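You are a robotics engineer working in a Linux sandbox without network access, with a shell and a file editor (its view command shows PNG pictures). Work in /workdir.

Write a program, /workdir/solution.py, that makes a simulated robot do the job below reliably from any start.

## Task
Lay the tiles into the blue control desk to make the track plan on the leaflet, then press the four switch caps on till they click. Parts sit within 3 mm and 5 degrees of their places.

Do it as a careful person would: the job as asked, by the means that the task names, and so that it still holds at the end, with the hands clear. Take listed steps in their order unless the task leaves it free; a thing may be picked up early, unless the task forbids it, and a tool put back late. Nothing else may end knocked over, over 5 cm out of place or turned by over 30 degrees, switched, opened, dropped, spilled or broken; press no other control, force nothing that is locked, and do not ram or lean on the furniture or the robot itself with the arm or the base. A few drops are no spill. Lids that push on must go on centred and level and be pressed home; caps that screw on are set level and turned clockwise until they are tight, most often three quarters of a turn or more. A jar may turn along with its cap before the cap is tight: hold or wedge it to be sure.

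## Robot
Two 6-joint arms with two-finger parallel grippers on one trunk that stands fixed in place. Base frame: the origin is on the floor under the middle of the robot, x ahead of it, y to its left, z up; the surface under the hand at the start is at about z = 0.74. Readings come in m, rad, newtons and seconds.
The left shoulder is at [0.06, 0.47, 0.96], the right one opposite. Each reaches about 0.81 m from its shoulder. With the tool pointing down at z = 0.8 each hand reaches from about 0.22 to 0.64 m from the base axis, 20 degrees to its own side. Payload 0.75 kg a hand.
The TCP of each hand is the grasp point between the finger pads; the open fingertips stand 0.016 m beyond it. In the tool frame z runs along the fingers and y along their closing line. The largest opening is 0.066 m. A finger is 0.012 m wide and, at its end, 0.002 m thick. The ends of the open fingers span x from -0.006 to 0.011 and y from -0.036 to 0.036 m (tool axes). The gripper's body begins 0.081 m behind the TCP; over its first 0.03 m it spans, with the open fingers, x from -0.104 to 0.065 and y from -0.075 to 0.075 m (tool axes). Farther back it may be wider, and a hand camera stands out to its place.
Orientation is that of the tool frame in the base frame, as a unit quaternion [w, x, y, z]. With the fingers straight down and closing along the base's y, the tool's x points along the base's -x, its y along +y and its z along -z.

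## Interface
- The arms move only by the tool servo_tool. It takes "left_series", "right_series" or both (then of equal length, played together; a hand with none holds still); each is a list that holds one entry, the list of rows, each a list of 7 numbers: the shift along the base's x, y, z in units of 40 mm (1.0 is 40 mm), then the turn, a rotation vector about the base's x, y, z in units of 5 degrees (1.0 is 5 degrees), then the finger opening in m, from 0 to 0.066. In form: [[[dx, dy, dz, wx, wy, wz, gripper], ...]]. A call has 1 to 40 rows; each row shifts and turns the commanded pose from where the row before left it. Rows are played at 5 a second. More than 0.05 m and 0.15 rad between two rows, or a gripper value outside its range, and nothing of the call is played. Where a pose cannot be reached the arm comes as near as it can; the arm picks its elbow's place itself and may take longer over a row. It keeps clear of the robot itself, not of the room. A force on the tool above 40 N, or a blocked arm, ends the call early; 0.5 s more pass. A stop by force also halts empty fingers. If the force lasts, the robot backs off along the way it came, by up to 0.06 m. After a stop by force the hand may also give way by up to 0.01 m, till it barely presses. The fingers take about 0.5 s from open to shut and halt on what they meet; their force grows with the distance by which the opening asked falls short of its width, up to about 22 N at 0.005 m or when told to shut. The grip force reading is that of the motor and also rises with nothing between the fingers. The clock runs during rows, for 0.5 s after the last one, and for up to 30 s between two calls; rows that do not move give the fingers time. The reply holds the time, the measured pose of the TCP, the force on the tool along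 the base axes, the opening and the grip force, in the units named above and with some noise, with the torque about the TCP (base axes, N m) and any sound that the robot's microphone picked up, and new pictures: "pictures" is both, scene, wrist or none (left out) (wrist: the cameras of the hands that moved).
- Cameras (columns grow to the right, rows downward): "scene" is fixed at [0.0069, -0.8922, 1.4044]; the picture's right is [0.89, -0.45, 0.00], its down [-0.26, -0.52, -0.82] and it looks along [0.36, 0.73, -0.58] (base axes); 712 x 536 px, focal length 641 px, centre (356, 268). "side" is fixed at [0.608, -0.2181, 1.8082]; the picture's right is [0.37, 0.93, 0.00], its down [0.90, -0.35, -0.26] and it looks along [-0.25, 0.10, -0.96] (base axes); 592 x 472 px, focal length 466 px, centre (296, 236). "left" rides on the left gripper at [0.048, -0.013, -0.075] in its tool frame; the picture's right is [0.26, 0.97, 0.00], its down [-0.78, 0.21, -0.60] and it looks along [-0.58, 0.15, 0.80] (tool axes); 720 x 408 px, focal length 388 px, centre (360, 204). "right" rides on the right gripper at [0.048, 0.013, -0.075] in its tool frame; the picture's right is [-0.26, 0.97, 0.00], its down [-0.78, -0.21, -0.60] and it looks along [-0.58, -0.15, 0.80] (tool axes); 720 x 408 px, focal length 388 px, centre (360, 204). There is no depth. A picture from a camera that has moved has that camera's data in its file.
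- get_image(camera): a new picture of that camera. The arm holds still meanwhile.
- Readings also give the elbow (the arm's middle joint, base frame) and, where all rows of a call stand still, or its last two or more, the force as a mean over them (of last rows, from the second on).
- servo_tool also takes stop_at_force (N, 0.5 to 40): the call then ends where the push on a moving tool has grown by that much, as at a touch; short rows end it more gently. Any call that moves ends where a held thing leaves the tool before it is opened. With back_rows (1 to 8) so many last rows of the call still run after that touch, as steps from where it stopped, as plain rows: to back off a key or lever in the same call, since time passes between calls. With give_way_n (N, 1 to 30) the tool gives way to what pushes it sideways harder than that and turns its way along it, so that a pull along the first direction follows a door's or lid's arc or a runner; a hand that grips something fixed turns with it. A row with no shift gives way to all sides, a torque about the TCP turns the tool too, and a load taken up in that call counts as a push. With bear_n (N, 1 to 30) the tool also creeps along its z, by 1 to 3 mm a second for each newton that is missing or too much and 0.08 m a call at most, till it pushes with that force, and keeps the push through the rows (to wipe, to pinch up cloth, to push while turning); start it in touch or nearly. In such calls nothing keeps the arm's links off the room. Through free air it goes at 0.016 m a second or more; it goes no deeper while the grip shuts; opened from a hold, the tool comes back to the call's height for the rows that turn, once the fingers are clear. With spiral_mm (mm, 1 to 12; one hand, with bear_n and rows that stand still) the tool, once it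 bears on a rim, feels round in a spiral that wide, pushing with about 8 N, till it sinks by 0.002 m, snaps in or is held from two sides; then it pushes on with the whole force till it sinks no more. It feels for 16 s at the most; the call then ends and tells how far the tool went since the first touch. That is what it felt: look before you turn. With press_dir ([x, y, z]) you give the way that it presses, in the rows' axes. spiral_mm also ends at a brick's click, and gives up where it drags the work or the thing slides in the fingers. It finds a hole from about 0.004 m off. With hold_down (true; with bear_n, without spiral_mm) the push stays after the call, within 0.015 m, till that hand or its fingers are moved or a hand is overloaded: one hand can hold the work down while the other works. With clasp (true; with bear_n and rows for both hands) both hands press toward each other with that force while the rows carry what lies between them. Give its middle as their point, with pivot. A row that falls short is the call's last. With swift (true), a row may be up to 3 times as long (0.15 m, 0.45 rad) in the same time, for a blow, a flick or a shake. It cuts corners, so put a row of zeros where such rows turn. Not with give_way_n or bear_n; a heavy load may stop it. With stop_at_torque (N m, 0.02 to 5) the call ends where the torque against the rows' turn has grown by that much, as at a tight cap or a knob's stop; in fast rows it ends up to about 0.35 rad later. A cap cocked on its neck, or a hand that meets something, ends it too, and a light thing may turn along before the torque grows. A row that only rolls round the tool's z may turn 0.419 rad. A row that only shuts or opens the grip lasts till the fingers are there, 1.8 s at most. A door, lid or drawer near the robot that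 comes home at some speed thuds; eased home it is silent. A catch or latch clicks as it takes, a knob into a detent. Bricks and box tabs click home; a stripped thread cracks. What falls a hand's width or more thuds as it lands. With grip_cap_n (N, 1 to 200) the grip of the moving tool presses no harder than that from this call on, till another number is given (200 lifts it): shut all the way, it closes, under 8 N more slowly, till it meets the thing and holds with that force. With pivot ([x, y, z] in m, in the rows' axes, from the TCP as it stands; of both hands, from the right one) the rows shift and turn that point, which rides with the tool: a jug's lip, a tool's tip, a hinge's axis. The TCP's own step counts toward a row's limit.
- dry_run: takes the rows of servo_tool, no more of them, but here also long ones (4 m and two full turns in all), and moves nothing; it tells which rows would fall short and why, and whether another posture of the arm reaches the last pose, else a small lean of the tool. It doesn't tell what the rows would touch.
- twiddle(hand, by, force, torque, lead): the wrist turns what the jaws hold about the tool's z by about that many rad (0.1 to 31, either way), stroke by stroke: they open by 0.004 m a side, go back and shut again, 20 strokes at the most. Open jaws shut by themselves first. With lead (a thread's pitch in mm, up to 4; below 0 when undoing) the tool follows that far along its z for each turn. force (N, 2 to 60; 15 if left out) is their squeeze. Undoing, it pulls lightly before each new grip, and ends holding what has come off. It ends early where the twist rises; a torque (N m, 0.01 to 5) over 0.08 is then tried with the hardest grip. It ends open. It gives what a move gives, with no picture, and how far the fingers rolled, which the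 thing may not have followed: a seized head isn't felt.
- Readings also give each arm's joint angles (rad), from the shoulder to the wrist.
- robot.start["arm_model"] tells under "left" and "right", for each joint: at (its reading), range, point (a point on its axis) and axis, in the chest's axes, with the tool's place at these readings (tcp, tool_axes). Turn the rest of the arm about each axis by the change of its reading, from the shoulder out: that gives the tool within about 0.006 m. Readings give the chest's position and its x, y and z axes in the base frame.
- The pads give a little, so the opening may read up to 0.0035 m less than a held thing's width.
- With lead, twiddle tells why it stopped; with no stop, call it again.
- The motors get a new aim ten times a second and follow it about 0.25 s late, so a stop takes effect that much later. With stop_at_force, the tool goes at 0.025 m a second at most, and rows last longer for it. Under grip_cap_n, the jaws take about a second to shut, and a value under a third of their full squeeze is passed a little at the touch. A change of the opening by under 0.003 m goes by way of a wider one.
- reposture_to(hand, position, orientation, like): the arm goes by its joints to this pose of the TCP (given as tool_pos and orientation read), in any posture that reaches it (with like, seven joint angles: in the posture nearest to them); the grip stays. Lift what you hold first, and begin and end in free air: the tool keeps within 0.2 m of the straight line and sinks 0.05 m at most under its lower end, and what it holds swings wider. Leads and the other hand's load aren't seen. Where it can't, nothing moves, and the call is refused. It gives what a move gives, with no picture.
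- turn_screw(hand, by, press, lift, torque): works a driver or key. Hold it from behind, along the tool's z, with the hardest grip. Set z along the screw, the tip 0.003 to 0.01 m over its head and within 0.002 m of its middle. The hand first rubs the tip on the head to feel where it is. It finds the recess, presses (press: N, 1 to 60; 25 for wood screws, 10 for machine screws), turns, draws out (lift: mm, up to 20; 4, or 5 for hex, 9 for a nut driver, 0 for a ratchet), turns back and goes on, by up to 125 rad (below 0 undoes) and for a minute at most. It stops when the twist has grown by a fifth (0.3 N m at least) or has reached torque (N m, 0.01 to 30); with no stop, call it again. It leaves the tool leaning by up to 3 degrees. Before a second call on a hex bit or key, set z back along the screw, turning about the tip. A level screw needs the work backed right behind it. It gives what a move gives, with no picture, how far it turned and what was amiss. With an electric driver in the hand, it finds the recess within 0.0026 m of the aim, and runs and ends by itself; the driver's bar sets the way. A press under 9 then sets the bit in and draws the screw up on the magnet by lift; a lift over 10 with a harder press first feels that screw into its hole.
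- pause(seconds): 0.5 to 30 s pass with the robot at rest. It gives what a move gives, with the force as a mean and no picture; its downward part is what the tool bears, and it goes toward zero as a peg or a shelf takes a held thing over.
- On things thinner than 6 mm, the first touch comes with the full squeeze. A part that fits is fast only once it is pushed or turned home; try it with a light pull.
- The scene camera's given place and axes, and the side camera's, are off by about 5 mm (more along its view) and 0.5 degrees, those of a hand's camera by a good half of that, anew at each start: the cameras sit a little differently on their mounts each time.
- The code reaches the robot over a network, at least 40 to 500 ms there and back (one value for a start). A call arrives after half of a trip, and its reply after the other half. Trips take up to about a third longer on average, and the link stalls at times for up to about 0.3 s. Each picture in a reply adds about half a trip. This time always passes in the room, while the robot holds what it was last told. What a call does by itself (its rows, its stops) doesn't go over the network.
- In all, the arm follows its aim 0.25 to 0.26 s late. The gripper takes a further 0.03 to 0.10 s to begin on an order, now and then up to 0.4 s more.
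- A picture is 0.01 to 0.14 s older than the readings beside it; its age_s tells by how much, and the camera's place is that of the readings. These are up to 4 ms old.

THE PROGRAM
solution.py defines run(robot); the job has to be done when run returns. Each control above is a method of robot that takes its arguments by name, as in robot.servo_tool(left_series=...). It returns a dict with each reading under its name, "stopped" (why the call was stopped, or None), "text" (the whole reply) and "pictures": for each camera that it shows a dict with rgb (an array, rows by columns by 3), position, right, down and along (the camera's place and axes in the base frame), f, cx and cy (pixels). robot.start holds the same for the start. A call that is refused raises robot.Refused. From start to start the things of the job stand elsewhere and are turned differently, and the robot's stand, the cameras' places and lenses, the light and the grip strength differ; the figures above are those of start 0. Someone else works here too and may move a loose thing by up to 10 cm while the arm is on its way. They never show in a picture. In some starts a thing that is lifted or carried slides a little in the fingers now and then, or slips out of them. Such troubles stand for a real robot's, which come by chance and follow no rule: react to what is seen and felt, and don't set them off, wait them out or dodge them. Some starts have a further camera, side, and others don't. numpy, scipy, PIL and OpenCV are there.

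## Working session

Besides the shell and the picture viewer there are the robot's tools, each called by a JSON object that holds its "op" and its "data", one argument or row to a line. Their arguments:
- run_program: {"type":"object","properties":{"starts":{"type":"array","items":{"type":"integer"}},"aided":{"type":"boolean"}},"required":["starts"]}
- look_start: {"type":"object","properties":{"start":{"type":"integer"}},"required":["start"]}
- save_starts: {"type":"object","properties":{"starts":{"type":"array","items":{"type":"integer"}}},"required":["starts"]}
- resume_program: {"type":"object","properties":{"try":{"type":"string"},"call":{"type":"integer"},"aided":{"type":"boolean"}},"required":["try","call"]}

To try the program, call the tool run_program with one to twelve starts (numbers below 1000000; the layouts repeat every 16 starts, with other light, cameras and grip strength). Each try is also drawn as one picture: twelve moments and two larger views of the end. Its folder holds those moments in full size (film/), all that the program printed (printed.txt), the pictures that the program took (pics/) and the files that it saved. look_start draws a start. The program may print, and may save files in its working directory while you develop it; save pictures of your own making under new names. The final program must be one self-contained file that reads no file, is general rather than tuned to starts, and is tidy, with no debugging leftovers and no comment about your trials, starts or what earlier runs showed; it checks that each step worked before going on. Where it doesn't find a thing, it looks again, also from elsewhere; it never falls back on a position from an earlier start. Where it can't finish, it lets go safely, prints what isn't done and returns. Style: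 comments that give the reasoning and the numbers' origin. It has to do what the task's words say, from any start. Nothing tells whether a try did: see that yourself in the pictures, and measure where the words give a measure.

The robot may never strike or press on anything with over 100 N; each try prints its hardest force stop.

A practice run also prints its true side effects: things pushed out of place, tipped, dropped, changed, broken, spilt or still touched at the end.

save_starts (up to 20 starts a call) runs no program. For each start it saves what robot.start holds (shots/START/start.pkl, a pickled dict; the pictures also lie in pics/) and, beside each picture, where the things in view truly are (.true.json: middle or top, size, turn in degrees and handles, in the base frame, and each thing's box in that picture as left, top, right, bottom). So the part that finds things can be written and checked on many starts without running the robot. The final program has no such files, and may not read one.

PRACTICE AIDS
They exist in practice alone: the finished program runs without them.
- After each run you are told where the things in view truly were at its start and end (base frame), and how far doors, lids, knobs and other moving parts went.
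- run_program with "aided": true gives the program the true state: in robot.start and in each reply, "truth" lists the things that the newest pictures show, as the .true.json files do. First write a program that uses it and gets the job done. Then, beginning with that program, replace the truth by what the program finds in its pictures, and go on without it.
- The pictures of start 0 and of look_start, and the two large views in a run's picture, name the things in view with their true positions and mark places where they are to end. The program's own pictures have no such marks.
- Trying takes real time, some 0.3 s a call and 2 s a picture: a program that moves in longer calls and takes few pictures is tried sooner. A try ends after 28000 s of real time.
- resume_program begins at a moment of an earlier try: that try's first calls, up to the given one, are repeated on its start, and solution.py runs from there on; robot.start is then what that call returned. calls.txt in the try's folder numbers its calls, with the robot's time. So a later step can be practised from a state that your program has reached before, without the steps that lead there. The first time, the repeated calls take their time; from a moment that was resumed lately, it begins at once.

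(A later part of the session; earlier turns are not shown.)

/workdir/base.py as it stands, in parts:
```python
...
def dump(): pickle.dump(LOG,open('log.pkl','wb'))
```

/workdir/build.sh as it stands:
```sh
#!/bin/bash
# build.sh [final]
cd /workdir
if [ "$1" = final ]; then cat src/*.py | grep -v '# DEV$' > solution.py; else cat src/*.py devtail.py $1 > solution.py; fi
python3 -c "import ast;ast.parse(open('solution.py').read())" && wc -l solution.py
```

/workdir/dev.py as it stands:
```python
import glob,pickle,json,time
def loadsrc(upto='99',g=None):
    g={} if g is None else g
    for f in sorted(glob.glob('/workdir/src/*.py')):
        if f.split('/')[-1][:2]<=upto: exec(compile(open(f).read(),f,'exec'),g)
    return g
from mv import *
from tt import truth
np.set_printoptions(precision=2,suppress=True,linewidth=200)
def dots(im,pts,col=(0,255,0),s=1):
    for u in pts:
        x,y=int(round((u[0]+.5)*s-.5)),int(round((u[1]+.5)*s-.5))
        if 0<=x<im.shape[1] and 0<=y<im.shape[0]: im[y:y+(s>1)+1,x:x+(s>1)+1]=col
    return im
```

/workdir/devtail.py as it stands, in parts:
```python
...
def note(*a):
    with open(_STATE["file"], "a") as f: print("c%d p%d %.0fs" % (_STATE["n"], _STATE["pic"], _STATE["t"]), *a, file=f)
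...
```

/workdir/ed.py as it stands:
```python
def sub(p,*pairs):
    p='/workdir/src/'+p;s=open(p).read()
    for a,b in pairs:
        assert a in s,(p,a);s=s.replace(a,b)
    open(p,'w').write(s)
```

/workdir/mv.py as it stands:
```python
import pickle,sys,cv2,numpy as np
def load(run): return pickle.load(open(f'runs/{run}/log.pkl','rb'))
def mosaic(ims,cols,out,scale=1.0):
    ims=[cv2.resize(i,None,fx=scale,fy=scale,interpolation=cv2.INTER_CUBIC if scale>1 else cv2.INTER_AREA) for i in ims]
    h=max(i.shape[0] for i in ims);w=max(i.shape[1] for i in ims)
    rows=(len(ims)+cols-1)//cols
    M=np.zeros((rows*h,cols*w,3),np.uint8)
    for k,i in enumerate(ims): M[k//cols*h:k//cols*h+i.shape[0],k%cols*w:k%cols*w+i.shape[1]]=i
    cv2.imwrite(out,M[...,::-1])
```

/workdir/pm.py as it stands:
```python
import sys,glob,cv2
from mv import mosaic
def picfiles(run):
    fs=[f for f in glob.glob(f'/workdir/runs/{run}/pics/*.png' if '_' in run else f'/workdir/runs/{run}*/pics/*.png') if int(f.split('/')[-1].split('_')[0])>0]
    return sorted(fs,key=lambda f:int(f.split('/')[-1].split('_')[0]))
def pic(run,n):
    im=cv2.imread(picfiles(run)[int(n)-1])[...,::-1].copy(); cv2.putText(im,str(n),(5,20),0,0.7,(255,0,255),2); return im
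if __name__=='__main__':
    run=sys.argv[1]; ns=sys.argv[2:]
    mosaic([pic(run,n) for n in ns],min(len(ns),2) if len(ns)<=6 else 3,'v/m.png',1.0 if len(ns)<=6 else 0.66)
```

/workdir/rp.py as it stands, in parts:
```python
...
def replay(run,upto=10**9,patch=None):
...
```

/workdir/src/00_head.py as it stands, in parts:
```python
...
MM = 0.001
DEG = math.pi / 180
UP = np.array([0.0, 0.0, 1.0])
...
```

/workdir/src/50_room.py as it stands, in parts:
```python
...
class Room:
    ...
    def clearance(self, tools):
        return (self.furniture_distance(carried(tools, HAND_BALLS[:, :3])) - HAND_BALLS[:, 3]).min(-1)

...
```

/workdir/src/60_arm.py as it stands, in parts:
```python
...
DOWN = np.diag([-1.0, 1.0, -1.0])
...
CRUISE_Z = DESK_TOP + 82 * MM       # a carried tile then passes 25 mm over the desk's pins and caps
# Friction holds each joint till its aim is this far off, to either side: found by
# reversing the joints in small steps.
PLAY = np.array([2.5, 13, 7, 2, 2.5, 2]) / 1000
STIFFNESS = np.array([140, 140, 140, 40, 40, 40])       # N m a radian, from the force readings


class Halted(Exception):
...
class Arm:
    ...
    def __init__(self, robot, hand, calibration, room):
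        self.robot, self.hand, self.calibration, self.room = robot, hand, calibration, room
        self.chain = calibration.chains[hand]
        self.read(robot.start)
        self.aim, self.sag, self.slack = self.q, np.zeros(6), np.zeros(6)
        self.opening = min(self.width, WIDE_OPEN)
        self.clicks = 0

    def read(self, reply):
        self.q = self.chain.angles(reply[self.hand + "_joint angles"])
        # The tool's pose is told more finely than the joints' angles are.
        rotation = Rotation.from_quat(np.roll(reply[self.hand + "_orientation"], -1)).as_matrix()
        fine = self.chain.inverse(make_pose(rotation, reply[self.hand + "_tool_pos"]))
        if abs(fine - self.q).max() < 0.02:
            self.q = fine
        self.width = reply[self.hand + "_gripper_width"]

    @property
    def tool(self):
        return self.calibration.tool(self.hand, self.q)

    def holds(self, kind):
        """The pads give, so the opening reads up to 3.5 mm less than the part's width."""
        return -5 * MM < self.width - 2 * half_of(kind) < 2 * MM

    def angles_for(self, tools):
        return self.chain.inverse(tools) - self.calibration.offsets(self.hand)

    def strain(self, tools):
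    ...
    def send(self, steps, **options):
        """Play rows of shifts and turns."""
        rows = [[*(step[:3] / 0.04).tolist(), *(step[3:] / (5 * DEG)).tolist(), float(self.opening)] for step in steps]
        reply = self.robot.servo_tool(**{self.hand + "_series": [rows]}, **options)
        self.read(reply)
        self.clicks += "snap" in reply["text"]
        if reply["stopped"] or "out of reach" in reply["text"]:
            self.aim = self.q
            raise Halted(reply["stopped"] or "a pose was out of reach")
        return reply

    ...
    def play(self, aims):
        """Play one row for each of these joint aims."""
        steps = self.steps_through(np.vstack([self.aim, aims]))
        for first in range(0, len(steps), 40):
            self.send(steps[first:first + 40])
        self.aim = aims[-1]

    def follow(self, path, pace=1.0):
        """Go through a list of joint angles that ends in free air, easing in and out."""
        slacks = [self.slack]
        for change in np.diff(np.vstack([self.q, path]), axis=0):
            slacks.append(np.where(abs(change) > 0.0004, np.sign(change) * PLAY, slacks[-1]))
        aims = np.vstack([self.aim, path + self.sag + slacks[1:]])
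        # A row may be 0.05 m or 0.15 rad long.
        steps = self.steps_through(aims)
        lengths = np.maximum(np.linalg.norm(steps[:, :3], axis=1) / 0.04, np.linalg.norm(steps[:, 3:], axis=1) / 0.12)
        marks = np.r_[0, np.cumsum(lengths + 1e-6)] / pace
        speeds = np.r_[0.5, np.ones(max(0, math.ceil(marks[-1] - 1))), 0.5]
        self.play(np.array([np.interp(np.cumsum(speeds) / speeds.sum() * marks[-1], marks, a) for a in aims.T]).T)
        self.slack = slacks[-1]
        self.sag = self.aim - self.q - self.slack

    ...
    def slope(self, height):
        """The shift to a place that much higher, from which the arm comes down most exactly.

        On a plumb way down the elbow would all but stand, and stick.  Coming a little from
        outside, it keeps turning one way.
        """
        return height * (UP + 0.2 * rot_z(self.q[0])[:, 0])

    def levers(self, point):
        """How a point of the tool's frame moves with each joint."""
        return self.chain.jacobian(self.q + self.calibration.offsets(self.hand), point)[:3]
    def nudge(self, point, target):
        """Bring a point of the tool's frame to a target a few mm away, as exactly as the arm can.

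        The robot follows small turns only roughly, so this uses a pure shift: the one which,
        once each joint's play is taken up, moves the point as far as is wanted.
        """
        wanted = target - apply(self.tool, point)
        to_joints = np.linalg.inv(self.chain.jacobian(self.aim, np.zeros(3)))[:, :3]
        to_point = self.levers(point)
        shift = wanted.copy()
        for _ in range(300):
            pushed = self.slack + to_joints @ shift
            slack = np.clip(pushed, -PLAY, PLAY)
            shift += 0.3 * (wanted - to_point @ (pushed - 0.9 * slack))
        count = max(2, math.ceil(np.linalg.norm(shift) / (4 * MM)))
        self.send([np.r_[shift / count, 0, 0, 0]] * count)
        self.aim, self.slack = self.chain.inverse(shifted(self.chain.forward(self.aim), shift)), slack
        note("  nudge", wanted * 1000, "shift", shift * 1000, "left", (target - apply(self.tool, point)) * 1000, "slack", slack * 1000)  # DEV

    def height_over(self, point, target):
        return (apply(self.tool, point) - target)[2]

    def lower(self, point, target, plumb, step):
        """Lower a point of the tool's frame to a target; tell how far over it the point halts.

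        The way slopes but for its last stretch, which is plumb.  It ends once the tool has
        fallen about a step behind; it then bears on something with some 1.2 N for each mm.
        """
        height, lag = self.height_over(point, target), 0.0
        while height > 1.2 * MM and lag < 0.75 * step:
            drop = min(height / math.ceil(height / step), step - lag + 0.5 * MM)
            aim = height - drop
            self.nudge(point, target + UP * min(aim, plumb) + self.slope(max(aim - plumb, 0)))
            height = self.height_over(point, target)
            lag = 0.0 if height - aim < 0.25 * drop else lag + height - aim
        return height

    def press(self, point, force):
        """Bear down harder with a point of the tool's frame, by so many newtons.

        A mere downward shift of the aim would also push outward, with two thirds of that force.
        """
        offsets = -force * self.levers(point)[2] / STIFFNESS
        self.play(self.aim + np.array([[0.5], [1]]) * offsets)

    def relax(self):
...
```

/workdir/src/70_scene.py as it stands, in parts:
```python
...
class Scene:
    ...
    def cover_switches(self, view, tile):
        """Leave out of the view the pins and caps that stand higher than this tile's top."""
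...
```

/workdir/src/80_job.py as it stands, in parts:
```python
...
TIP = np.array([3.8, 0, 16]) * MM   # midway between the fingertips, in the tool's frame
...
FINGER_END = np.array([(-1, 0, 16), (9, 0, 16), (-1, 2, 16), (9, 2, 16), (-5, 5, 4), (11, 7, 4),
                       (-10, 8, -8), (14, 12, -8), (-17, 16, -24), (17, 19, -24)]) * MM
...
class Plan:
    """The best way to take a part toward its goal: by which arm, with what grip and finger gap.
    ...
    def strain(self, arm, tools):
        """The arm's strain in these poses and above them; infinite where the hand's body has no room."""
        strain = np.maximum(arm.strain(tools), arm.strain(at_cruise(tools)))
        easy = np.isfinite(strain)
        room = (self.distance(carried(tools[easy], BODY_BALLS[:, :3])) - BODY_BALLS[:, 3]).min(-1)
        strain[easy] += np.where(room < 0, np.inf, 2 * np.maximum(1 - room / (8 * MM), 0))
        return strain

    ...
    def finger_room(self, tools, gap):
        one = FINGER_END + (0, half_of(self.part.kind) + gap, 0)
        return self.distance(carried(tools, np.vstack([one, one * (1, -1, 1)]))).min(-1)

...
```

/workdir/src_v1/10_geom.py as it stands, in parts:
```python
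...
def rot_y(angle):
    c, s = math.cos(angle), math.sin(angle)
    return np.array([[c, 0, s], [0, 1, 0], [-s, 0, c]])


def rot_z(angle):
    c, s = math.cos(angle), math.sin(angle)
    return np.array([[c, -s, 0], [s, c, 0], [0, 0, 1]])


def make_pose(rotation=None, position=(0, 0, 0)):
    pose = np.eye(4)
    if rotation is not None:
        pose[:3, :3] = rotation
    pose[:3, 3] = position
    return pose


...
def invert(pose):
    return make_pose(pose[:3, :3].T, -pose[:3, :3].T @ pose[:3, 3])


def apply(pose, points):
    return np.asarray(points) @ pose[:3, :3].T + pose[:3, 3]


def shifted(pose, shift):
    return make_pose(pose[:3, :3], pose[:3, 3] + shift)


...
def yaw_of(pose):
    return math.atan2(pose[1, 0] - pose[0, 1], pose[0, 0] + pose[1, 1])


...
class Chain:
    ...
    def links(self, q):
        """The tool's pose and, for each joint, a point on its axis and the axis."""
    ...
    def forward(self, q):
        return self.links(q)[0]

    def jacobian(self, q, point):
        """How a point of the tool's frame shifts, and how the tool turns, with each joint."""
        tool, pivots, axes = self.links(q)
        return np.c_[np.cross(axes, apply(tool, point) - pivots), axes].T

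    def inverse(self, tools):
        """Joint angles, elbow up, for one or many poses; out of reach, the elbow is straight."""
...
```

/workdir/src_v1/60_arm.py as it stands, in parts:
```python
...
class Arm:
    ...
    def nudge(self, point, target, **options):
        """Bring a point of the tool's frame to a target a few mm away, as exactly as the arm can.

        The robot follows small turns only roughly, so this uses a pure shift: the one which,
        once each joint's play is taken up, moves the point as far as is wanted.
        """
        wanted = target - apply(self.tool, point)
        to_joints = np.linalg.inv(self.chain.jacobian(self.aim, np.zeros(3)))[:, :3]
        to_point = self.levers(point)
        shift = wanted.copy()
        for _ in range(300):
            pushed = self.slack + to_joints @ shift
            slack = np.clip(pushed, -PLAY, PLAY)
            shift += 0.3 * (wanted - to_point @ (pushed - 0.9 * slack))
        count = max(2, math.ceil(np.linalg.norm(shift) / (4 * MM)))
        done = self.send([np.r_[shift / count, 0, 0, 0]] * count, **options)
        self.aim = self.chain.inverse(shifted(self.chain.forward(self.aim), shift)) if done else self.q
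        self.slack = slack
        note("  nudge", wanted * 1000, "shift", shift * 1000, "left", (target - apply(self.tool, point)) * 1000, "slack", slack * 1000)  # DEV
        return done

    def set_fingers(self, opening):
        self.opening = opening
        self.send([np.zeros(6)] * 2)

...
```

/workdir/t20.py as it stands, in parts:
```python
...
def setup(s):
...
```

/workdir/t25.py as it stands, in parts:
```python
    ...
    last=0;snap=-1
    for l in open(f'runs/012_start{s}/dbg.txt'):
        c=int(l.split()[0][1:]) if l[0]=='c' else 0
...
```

View /workdir/v/m.png

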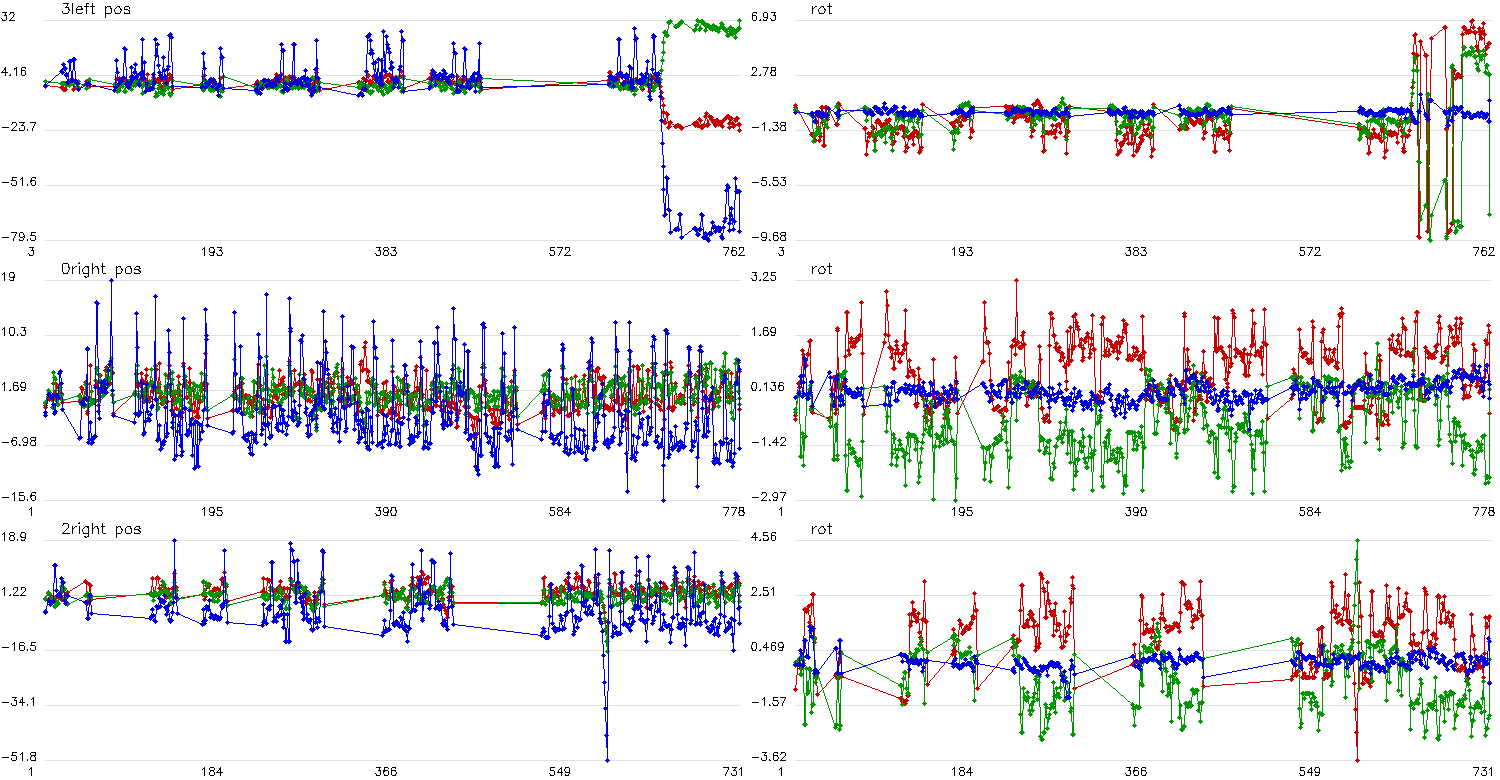

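```bash
cd /workdir && cp -r src src_v2
python3 - <<'E'
from ed import sub
sub('60_arm.py',
('''# Friction holds each joint till its aim is this far off, to either side: found by
# reversing the joints in small steps.
PLAY = np.array([2.5, 13, 7, 2, 2.5, 2]) / 1000
STIFFNESS = np.array([140, 140, 140, 40, 40, 40])       # N m a radian, from the force readings
''','''# Friction holds each joint till its aim is this far off, to either side: found by
# reversing the joints in small steps.
PLAY = np.array([2.5, 16, 7, 3, 4, 2]) / 1000
STIFFNESS = np.array([60, 135, 135, 30, 60, 15])        # N m a radian, from the force readings
TOUCH = 2.5                         # N; the load as it is felt scatters by 0.7 N
'''),
('''        self.read(robot.start)
        self.aim, self.sag, self.slack = self.q, np.zeros(6), np.zeros(6)
''','''        self.sag, self.slack = np.zeros(6), np.zeros(6)
        self.read(robot.start)
        self.aim = self.q
'''),
('''        self.width = reply[self.hand + "_gripper_width"]
''','''        self.width = reply[self.hand + "_gripper_width"]
        # Force and torque are the motors' torques, referred to the wrist: this undoes that.
        _, pivots, axes = self.chain.links(self.q)
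        moments = np.cross(pivots[3] - pivots, reply[self.hand + "_wrist_force"]) + reply[self.hand + "_wrist_torque"]
        # What the motors need to turn their joints forward in free air; the shoulder's grows with its reach.
        friction = np.array([0.15, 0.75 + 0.95 * max(self.q[1], 0), 0.95, 0.09, 0.25, 0.03])
        self.surplus = -(moments * axes).sum(1) - friction

    def set_slack(self, reckoned):
        """The torques tell the slack, but for the first and last joint, whose friction is lost in the noise."""
        felt = np.clip(PLAY + self.surplus / STIFFNESS, -PLAY, PLAY)
        self.slack = np.r_[reckoned[0], felt[1:5], reckoned[5]]
'''),
('''            self.aim = self.q
            raise Halted''','''            self.set_slack(np.zeros(6))
            self.aim = self.q + self.sag + self.slack
            raise Halted'''),
('''        self.slack = slacks[-1]
''','''        self.set_slack(slacks[-1])
'''),
('''        self.aim = aims[-1]
''','''        self.aim = aims[-1]
        self.set_slack(self.slack)
'''),
('''        On a plumb way down the elbow would all but stand, and stick.  Coming a little from
        outside, it keeps turning one way.
        """
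        return height * (UP + 0.2 * rot_z(self.q[0])[:, 0])
''','''        On a plumb way down the elbow would all but stand, and stick.  Coming a little from
        outside, it keeps turning like the shoulder.
        """
        way = self.levers(np.zeros(3)) @ (0, 1, 1, 0, 0, 0)
        outward = rot_z(self.q[0])[:, 0]
        return height * (UP + outward * np.clip(way @ outward / way[2], 0, 0.2))
'''.replace("self.levers(np.zeros(3))","self.levers(-UP * self.chain.hand)")),
('''        wanted = target - apply(self.tool, point)
        to_joints = np.linalg.inv(self.chain.jacobian(self.aim, np.zeros(3)))[:, :3]
''','''        # Part of any miss to the side is chance, and needs no making up for.
        wanted = (target - apply(self.tool, point)) * (0.8, 0.8, 1)
        to_joints = np.linalg.inv(self.chain.jacobian(self.q, np.zeros(3)))[:, :3]
'''),
('''            shift += 0.3 * (wanted - to_point @ (pushed - 0.9 * slack))
''','''            shift += 0.3 * (wanted - to_point @ (pushed - 0.1 * self.slack - 0.9 * slack))
            shift = np.clip(shift, -20 * MM, 20 * MM)
'''),
('''        self.aim, self.slack = self.chain.inverse(shifted(self.chain.forward(self.aim), shift)), slack
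        note("  nudge", wanted * 1000, "shift", shift * 1000, "left", (target - apply(self.tool, point)) * 1000, "slack", slack * 1000)  # DEV
''','''        self.aim = self.chain.inverse(shifted(self.chain.forward(self.aim), shift))
        self.set_slack(slack)
        note("  nudge", wanted * 1000, "shift", shift * 1000, "left", (target - apply(self.tool, point)) * 1000, "slack", self.slack * 1000, "load %.1f" % self.load(point))  # DEV

    def load(self, point):
        """How hard the tool bears down with this point, as shoulder and elbow feel it."""
        return max(self.surplus[1:3] / np.maximum(-self.levers(point)[2, 1:3], 0.25))
'''),
('''        The way slopes but for its last stretch, which is plumb.  It ends once the tool has
        fallen about a step behind; it then bears on something with some 1.2 N for each mm.
        """
        height, lag = self.height_over(point, target), 0.0
        while height > 1.2 * MM and lag < 0.75 * step:
            drop = min(height / math.ceil(height / step), step - lag + 0.5 * MM)
            aim = height - drop
            self.nudge(point, target + UP * min(aim, plumb) + self.slope(max(aim - plumb, 0)))
            height = self.height_over(point, target)
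            lag = 0.0 if height - aim < 0.25 * drop else lag + height - aim
        return height
''','''        The way slopes but for its last stretch, which is plumb.  It ends where the tool bears
        this force; a step that is blocked adds some 1.2 N for each mm.
        """
        height = self.height_over(point, target)
        for _ in range(math.ceil(1.5 * height / step) + 3):
            if height < 1.2 * MM or self.load(point) > force:
                break
            aim = height - height / math.ceil(height / step)
            self.nudge(point, target + UP * min(aim, plumb) + self.slope(max(aim - plumb, 0)))
            height = self.height_over(point, target)
        return height
'''),
('def lower(self, point, target, plumb, step):','def lower(self, point, target, plumb, step, force=TOUCH):'),
('''        """Bear down harder with a point of the tool's frame, by so many newtons.

        A mere downward shift of the aim would also push outward, with two thirds of that force.
        """
        offsets = -force * self.levers(point)[2] / STIFFNESS
        self.play(self.aim + np.array([[0.5], [1]]) * offsets)
''','''        """Bear down with a point of the tool's frame, with so many newtons.

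        Each joint is given its share: a mere downward shift of the aim would also push
        outward, with two thirds of that force.
        """
        levers = -self.levers(point)[2]
        missing = (force - max(self.load(point), 0)) * levers
        missing[1:3] = force * levers[1:3] - self.surplus[1:3]
        self.play(self.aim + np.array([[0.5], [1]]) * missing / STIFFNESS)
'''),
)
E
cat t20.py
```

```text
from dev import *
import sys
exec(open('solution.py').read());_STATE['file']='/tmp/plan.txt'
np.set_printoptions(precision=2)
DD=pickle.load(open('v/desks2.pkl','rb'))
class R: pass
def setup(s):
    r=R();r.start=pickle.load(open(f'shots/{s}/start.pkl','rb'));job=Job(r);sc=job.scene
    sc.room.desk=sc.room.anchor=DD[s][0]
    vs=[]
    for c,cam in zip(('scene','side'),DD[s][1]):
        v=View(r.start['pictures'][c]);v.camera=cam;vs.append(v)
    sc.room.find_leaflet(vs)
    sc.loose=[Part(t['name'].replace(' tile','').replace('switch ',''),level_pose(*t['centre'][:2],t['foot_top_z'][1],t['yaw']*DEG)) for t in truth(s)]
    return job,sc
if __name__=='__main__':
  for s in map(int,sys.argv[1:]) if sys.argv[1:] else range(16):
    job,sc=setup(s); t0=time.time(); out=[]
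    for goal in job.undone():
        plans=[Plan(sc,p,goal,np.zeros) for p in sc.loose if p.kind==goal.kind]
        plan=min(plans,key=lambda p:p.total)
        tool=plan.part.pose@plan.grip
        st=plan.strain(plan.arm,tool[None])[0]
        out.append('%.1f'%plan.total)
        if st>1 or plan.total>7 or plan.gap<.005:
            print('   ',goal.kind,plan.part.pose[:2,3],apply(invert(sc.desk),plan.part.pose[:3,3])[:2],'yaw %.0f'%wrap(yaw_of(plan.part.pose)/DEG,90),'total %.1f take %.1f'%(plan.total,st),plan.arm.hand,'tilt %.0f'%(math.asin(tool[2,0])/DEG),'clear %.0f'%(sc.room.clearance(tool)*1000),'finger %.1f'%(plan.finger_room(tool,plan.gap)*1000),plan.gap,plan.arm.angles_for(tool))
        sc.loose.remove(plan.part);sc.fitted.append(goal)
    print(s,'easel',sc.room.easel[:2,3]*1000,' '.join(out),'%.0fs'%(time.time()-t0))
```

```bash
cd /workdir && ./build.sh && cat > t27.py <<'E'
from t20 import *
def G(kind,depth,yaw,roll,tilts):
    out=[]
    for turn,tilt in itertools.product(range(4),tilts):
        rotation=rot_z(turn*90*DEG+yaw*DEG)@Rotation.from_euler('x',roll,degrees=True).as_matrix()@rot_y(tilt*DEG)@DOWN
        position=-rotation@(TIP-(0,0,0.4*depth)); position[2]=-depth-(FINGER_END@rotation[2]).min()
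        out.append(make_pose(rotation,position))
    return np.array(out)
tilts=np.arange(-65,66,5)
for s,kind,xy in ((7,'points',(0.662,-0.353)),(8,'blank',(0.712,-0.398)),(5,'blank',None)):
    job,sc=setup(s)
    part=[p for p in sc.loose if p.kind==kind and (xy is None or abs(p.pose[0,3]-xy[0])<.01)][0]
    plan=Plan(sc,part,[g for g in job.tiles if g.kind==kind][0],np.zeros)
    print(s,part.pose[:2,3],yaw_of(part.pose)/DEG,'desk frame',apply(invert(sc.desk),part.pose[:3,3]),'easel',sc.room.easel[:2,3],'desk yaw',yaw_of(sc.desk)/DEG)
    for roll in (-30,-20,-10,0,10,20,30):
        row=[]
        for yaw in (-24,-12,0,12,24):
            tools=part.pose@G(kind,8.5*MM,yaw,roll,tilts)
            st=plan.strain(sc.arms[0],tools); i=st.argmin()
            row.append('%5.1f (%3d %3.0f %3.0f)'%(st[i],tilts[i%len(tilts)],sc.room.clearance(tools[i])*1000,plan.finger_room(tools[i],8.5*MM)*1000) if np.isfinite(st[i]) else '        -          ')
        print(roll,*row,sep='\t')
E
python3 t27.py
```

```text
1671 solution.py
7 [ 0.66 -0.35] 29.999999999999996 desk frame [ 0.35  0.23 -0.  ] easel [0.02 0.12] desk yaw -90.0
-30	  1.3 (  5   8  -2)	  0.3 ( 15  17  -2)	  0.2 ( 30  19  -2)	  0.0 ( 40  23  -2)	  0.4 ( 45  23  -2)
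-20	  0.4 (-35  16   3)	  0.6 (-15  14   3)	  0.2 ( 25  19   3)	  0.0 ( 35  27   3)	  0.0 ( 45  24   3)
-10	  1.8 (-30   5   8)	  2.1 (  5   5   8)	  0.3 ( 15  17   8)	  0.0 ( 25  28   8)	  0.0 ( 35  23   8)
0	        -          	        -          	        -          	  0.4 (-30  21  13)	  0.0 (-30  23  13)
10	  1.6 ( 30   6   8)	  1.5 (-25  11   8)	  0.1 (-30  23   8)	  0.0 (-35  27   8)	  0.0 (-40  23   8)
20	  0.0 (-15  28   2)	  0.0 (-25  28   2)	  0.0 (-30  29   2)	  0.0 (-40  31   2)	  0.1 (  0  23   2)
30	  0.0 (-20  30  -3)	  0.0 (-25  30  -3)	  0.0 (-35  28  -3)	  0.0 (-40  28  -3)	  0.2 ( 10  20  -3)
8 [ 0.71 -0.4 ] 4.0 desk frame [ 0.24  0.23 -0.  ] easel [-0.02  0.13] desk yaw -90.0
-30	  0.5 (-25  23  -2)	  0.0 (-25  33  -2)	  0.0 (-10  28  -2)	  0.0 (  0  27  -2)	  0.0 (  0  26  -2)
-20	  0.3 (-40  31   3)	  1.3 (-25  16   3)	  0.9 ( 35  11   3)	  0.1 ( 40  21   3)	  0.3 ( 45  29   3)
-10	        -          	        -          	        -          	  1.1 ( 40  11   8)	  0.0 ( 45  24   8)
0	        -          	        -          	        -          	  3.3 ( 40   4  14)	  0.5 ( 40  15  14)
10	        -          	        -          	        -          	  1.4 (-40   8   8)	  0.1 (-45  22   8)
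20	  0.2 ( 25  22   2)	  0.8 ( 20  23   2)	  0.8 (-30  13   2)	  0.1 (-45  21   2)	  0.2 (-50  29   2)
30	  0.3 (-20  19  -3)	  0.1 (-25  22  -3)	  0.0 (-40  24  -3)	  0.3 ( 10  23  -3)	  0.5 (  0  17  -3)
5 [ 0.68 -0.44] 16.0 desk frame [ 0.33  0.19 -0.  ] easel [-0.02  0.13] desk yaw -90.0
-30	  0.0 (-50  27  -2)	  0.0 (-35  31  -2)	  0.0 (-25  31  -2)	  0.0 (-20  26  -2)	  0.1 (-15  21  -2)
-20	  0.0 (-40  32   3)	  0.0 (-30  34   3)	  0.0 (-25  30   3)	  0.0 (-20  27   3)	  0.0 (-10  30   3)
-10	  0.0 (-30  29   8)	  0.0 (-20  24   8)	  0.1 (-25  20   8)	  0.0 ( 20  35   8)	  0.0 ( 15  30   8)
0	  0.2 ( 25  19  14)	  0.7 (-20  13  14)	  1.1 (-25  10  14)	  1.2 (-35  25  14)	  0.0 (-40  33  13)
10	  0.0 ( 20  28   8)	  0.6 ( -5  31   8)	  0.2 (-15  30   8)	  0.0 (-35  36   8)	  0.0 (-55  29   8)
20	  0.0 ( 25  32   2)	  0.0 ( 30  32   2)	  0.0 (-35  37   2)	  0.0 (-50  36   2)	  0.0 (  5  29   2)
30	  0.0 ( 40  26  -3)	  0.0 ( 25  30  -3)	  0.0 (-40  38  -3)	  0.0 (-50  38  -3)	  0.1 (-10  21  -3)
```

```bash
cd /workdir && for s in 0 2 9; do grep -B1 AMISS runs/012_start$s/dbg.txt | grep measure | cut -c1-150; grep -A1 survey runs/012_start$s/dbg.txt | cut -c1-120; done; python3 pm.py 012_start0 $(grep survey runs/012_start0/dbg.txt | awk '{print substr($2,2)}')
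```

```text
c613 p94 976s   measure buffer stop 0.96 0.42 None [0.055, 0.165, 0.865] [ 0.5 -0.2 -0.5] [-0.  -0.1  0.1]
c613 p94 976s   measure curve 0.96 0.79 curve [0.027, 0.161, 0.882] [ 0.1 -0.2 -2.2] [ 0.8 -0.  -0. ]
c613 p94 976s   measure points 0.85 0.97 points [0.073, 0.133, 0.882] [-0.2  0.  -2.4] [-0.4 -0.5  0. ]
c613 p94 976s   measure points 0.86 0.97 points [0.059, 0.133, 0.875] [-0.3  0.3 -2.3] [-0.7 -0.5 -0.1]
c613 p94 976s   measure mirrored points 0.90 0.94 mirrored points [0.068, 0.123, 0.874] [ 0.7 -0.1 -2. ] [-0.1 -0.4  0.1]
c613 p94 976s   measure curve 0.98 1.00 curve [0.053, 0.122, 0.884] [ 0.4 -0.2 -2.5] [ 0.2  0.2 -0. ]
c613 p94 976s   measure straight 0.98 1.00 straight [0.059, 0.14, 0.884] [-0.  -0.8 -2.8] [-0.4  0.4 -0.1]
c777 p115 1190s   measure signal 0.97 0.99 signal [0.032, 0.139, 0.876] [-0.5 -0.1 -2.1] [ 0.2 -0.2  0. ]
c777 p115 1190s   measure points 0.89 0.75 points [0.054, 0.118, 0.86] [-0.2  0.2 -2.6] [-0.4 -0.6  0. ]
c777 p115 1190s   measure points 0.91 0.75 points [0.074, 0.126, 0.867] [-0.3  0.2 -2.3] [-0.1 -0.2 -0. ]
c777 p115 1190s   measure mirrored points 0.86 0.63 None [0.074, 0.126, 0.867] [ 0.5 -0.1 -1.3] [-0.5 -0.1 -0. ]
c777 p115 1190s   measure curve 0.94 1.00 curve [0.024, 0.164, 0.865] [ 0.2 -0.2 -2.4] [ 0.6 -0.3  0.1]
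c777 p115 1190s   measure straight 0.98 1.00 straight [0.033, 0.141, 0.873] [-0.1 -0.5 -2.7] [-0.3  0.3 -0.1]
c777 p115 1190s   measure turntable 1.00 0.13 None [0.033, 0.141, 0.873] [ 0.  -0.2 -0.3] [ 0.2 -0.1  0.2]
c777 p115 1190s   measure green cap 0.00 0.00 None [0.033, 0.141, 0.873] [0. 0. 0.] [0. 0. 0.]
c613 p94 976s   survey 0.97 1176 [-0.  -0.1 -0.2] [-0.3  0.  -0.1]
c613 p94 976s   desk 0.97 1177 [-0.  -0.  -0.4] [-0.2  0.1  0. ] anchor [ 1.3 -2.  -0.4] [-0.2  0.1 -0.3]
--
c777 p115 1190s   survey 1.00 845 [-0.6  0.3 -0. ] [-0.1  0.1  0.1]
c777 p115 1190s   desk 1.00 846 [-0. -0. -0.] [-0.1  0.2 -0. ] anchor [ 1.1 -1.7 -0. ] [-0.1  0.2 -0.1]
c555 p83 907s   measure curve 0.93 0.98 curve [0.023, 0.16, 0.902] [ 0.5  0.  -2.2] [ 0.2 -0.6 -0. ]
c555 p83 907s   measure points 0.85 0.97 points [0.057, 0.151, 0.899] [-0.4 -0.3 -2.2] [ 0.1 -0.3 -0.1]
c555 p83 907s   measure curve 0.93 1.00 curve [0.024, 0.164, 0.897] [ 0.4  0.  -2.4] [0.1 0.  0.1]
c555 p83 907s   measure straight 0.97 0.98 straight [0.023, 0.144, 0.896] [ 0.3 -0.3 -2.3] [-0.6  0.9 -0. ]
c555 p83 907s   measure turntable 0.94 0.06 None [0.023, 0.144, 0.896] [ 0.3 -0.4  0. ] [0. 0. 0.]
c730 p105 1137s   measure curve 0.95 0.98 curve [0.023, 0.156, 0.903] [ 0.4  0.  -2.1] [ 0.2 -0.6  0. ]
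c730 p105 1137s   measure points 0.88 0.75 points [0.066, 0.12, 0.892] [-0.2 -0.3 -2.2] [-0.3 -0.4 -0.1]
c730 p105 1137s   measure points 0.88 0.75 points [0.068, 0.122, 0.895] [-0.5 -0.3 -2.6] [ 0.3 -0.3 -0. ]
c730 p105 1137s   measure mirrored points 0.83 0.61 None [0.068, 0.122, 0.895] [ 0.5 -0.  -1.3] [-0.4  0.4 -0. ]
c730 p105 1137s   measure curve 0.94 1.00 curve [0.023, 0.163, 0.897] [ 0.4 -0.  -2.4] [0.2 0.  0.1]
c730 p105 1137s   measure straight 0.97 1.00 straight [0.024, 0.141, 0.897] [ 0.2 -0.3 -2.7] [-0.8  0.9 -0.1]
c730 p105 1137s   measure turntable 0.94 0.11 None [0.024, 0.141, 0.897] [ 0.1 -0.4 -0.1] [ 0. -0.  0.]
c730 p105 1137s   measure green cap 0.00 0.00 None [0.024, 0.141, 0.897] [0. 0. 0.] [0. 0. 0.]
c555 p83 907s   survey 0.95 939 [-0.3  0.7  0.7] [-0.2 -0.1 -0.2]
c555 p83 907s   desk 0.95 936 [-0.   0.  -0.3] [-0.7  0.   0. ] anchor [ 1.9 -3.3 -0.3] [-0.7  0.   0. ]
--
c730 p105 1137s   survey 0.98 805 [0.1 1.  0.4] [-0.1 -0.1 -0.2]
c730 p105 1137s   desk 0.98 805 [ 0.  -0.  -0.3] [-0.7 -0.1  0. ] anchor [ 2.9 -3.8 -0.3] [-0.7 -0.1 -0.1]
c533 p88 803s   measure buffer stop 0.98 0.27 None [0.065, 0.171, 0.954] [ 0.3 -0.5 -0.2] [ 0.1 -0.1 -0.1]
c533 p88 803s   measure platform 0.98 0.91 platform [0.033, 0.176, 0.959] [-0.5  0.3 -2.2] [ 0.5 -0.7 -0.1]
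c533 p88 803s   measure engine shed 0.93 0.29 None [0.026, 0.197, 0.96] [ 0.4 -0.1 -0.5] [ 0.3 -0.2 -0.1]
c533 p88 803s   measure points 0.90 0.96 points [0.063, 0.145, 0.957] [-0.4 -0.  -2.4] [ 0.  -0.  -0.1]
c533 p88 803s   measure points 0.87 0.95 points [0.057, 0.146, 0.958] [-0.2  0.  -2.5] [-0.5 -0.6 -0.1]
c533 p88 803s   measure mirrored points 0.91 0.95 mirrored points [0.053, 0.146, 0.958] [ 0.6 -0.1 -2. ] [ 0.2 -0.6  0. ]
c533 p88 803s   measure straight 0.96 1.00 straight [0.023, 0.145, 0.956] [ 0.1 -0.7 -2.6] [-0.9  0.5 -0. ]
c699 p110 1018s   measure platform 0.99 1.00 platform [0.046, 0.169, 0.959] [-0.5  0.6 -2.6] [ 0.4 -0.8 -0.1]
c699 p110 1018s   measure curve 0.97 1.00 curve [0.02, 0.157, 0.958] [ 0.6  0.1 -2.2] [ 0.4 -0.6 -0.1]
c699 p110 1018s   measure signal 0.97 1.00 signal [0.033, 0.14, 0.956] [-0.9  0.  -2. ] [ 0.2 -0.   0. ]
c699 p110 1018s   measure points 0.87 0.74 points [0.088, 0.132, 0.957] [-0.5  0.2 -3. ] [-0.7 -0.6 -0.1]
c699 p110 1018s   measure points 0.91 0.75 points [0.079, 0.129, 0.96] [-0.1 -0.1 -2.4] [ 0.1 -0.2 -0.1]
c699 p110 1018s   measure mirrored points 0.89 0.53 None [0.079, 0.129, 0.96] [ 0.4 -0.1 -0.9] [-0.7 -0.1 -0.1]
c699 p110 1018s   measure blank 1.00 1.00 blank [0.004, 0.186, 0.956] [-1.  -0.1 -1.9] [ 0.6  0.4 -0.2]
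c699 p110 1018s   measure curve 0.94 1.00 curve [0.022, 0.165, 0.955] [ 0.2 -0.2 -2.2] [ 0.7 -0.6  0.1]
c699 p110 1018s   measure straight 0.95 1.00 straight [0.024, 0.147, 0.957] [ 0.1 -0.4 -2.5] [-0.8  0.6 -0. ]
c699 p110 1018s   measure turntable 0.88 0.11 None [0.024, 0.147, 0.957] [ 0.1 -0.3  0. ] [-0.   0.   0.2]
c699 p110 1018s   measure black cap 1.00 0.25 None [0.024, 0.147, 0.957] [0.1 0.2 0. ] [-0. -0.  0.]
c699 p110 1018s   measure green cap 0.00 0.00 None [0.024, 0.147, 0.957] [0. 0. 0.] [0. 0. 0.]
c533 p88 803s   survey 0.96 1052 [0.4 0.3 0.3] [-0.1 -0.1 -0.2]
c533 p88 803s   desk 0.96 1051 [ 0.  -0.  -0.1] [ 0.1 -0.   0. ] anchor [ 1.6 -1.4 -0.1] [ 0.1 -0.  -0.5]
--
c699 p110 1018s   survey 0.99 853 [-0.3 -0.2  0.4] [-0.1  0.3  0.1]
c699 p110 1018s   desk 0.99 852 [-0.   0.  -0.3] [ 0.1  0.1 -0. ] anchor [ 1.5 -1.6 -0.3] [ 0.1  0.1 -0.5]
```

View /workdir/v/m.png

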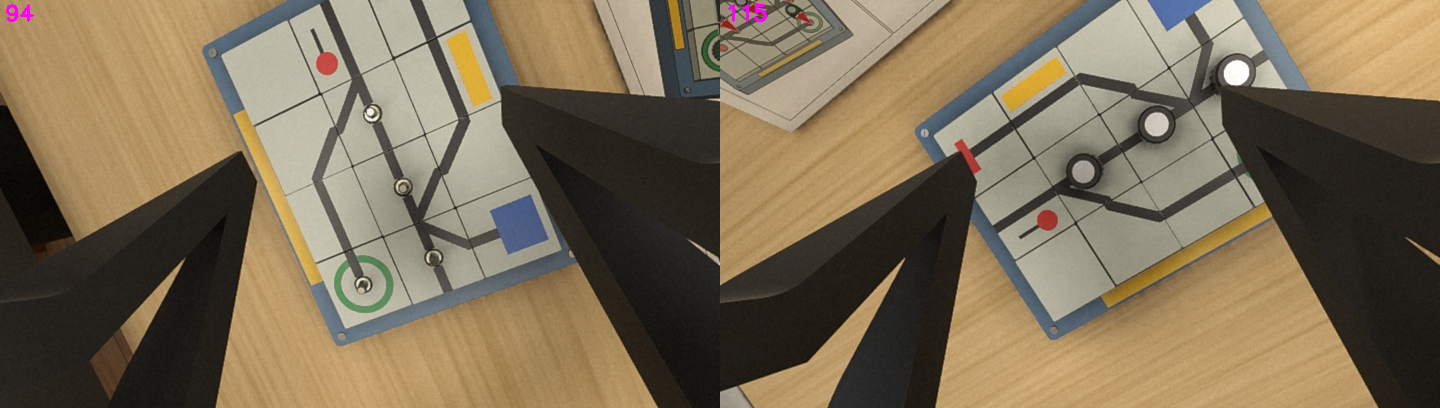

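```bash
cd /workdir && python3 - <<'E'
from pm import *
mosaic([pic('012_start1/',75),pic('012_start0',71),pic('012_start4',56),pic('012_start9',47)],2,'v/m.png')
E
```

```text
(no output)
```

View /workdir/v/m.png

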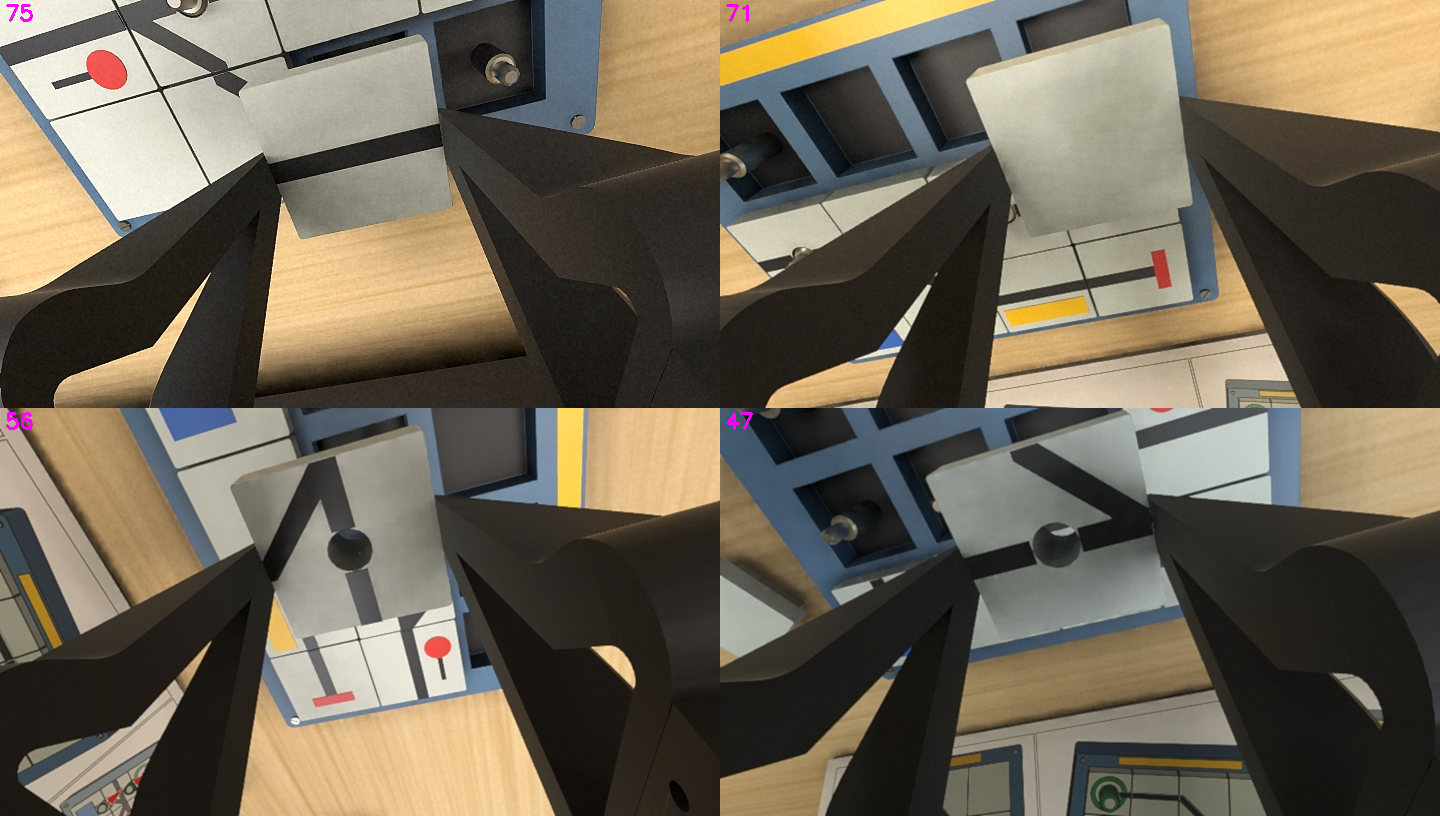

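```bash
cd /workdir && cat > t28.py <<'E'
from rp import *
import sys
for s in sys.argv[1:]:
    run=f'012_start{s}'; out=[]
    def patch(g):
        M=g['Scene'].measure
        def measure(self,view,kind,pose,spread):
            r=M(self,view,kind,pose,spread)
            clear=view.clear.copy()
            if g['is_tile'](kind): self.cover_switches(view,pose)
            out.append(dict(run=run,p=g['_STATE']['pic'],who=sys._getframe(1).f_code.co_name,camera=view.camera,clear=np.packbits(view.clear),f=view.focal,c=view.centre,kind=kind,guess=pose,spread=spread,r=r,tool=self.calibration.tool(view.hand,view.q)))
            view.clear=clear
            return r
        g['Scene'].measure=measure
    try: replay(run,upto=900,patch=patch)
    except Exception as e: print(run,repr(e))
    pickle.dump(out,open(f'v/meas{s}.pkl','wb')); print(run,len(out))
E
time (python3 t28.py 0 1 4 13 & python3 t28.py 5 9 10 12; wait)
```

```text
not done: []
012_start5 121
not done: []
012_start9 116
not done: []
012_start10 119
not done: []
012_start12 116
not done: []
012_start0 120
not done: ['black cap']
012_start1 112
not done: []
012_start4 119
012_start13 75
real	2m2.482s
user	3m41.512s
sys	0m1.746s
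```

```bash
cd /workdir && python3 - <<'E'
from pm import *
import pickle,numpy as np
M=pickle.load(open('v/meas0.pkl','rb'))+pickle.load(open('v/meas9.pkl','rb'))
ims=[]
def crop(m,w):
    im=pic(m['run']+'/',m['p']); p=np.linalg.inv(m['camera'])@m['r']@[0,0,-.006,1]; u=(p[:2]/p[2]*m['f']+m['c']); r=w/p[2]*m['f']
    return cv2.warpAffine(im,np.array([[r/150,0,u[0]-r],[0,r/150,u[1]-r]]),(300,300),flags=cv2.INTER_CUBIC|cv2.WARP_INVERSE_MAP)
def elev(m): e=np.linalg.inv(m['r'])@m['camera'][:,3]; return e[2]/np.linalg.norm(e[:3])
C=sorted([m for m in M if 'cap' in m['kind'] and m['r'] is not None and m['who']!='inspect'],key=elev)
T=sorted([m for m in M if 'cap' not in m['kind'] and m['r'] is not None and m['who']!='inspect'],key=elev)
mosaic([crop(m,.018) for m in C[:10]]+[crop(m,.04) for m in T[:5]],5,'v/m.png')
E
```

```text
(no output)
```

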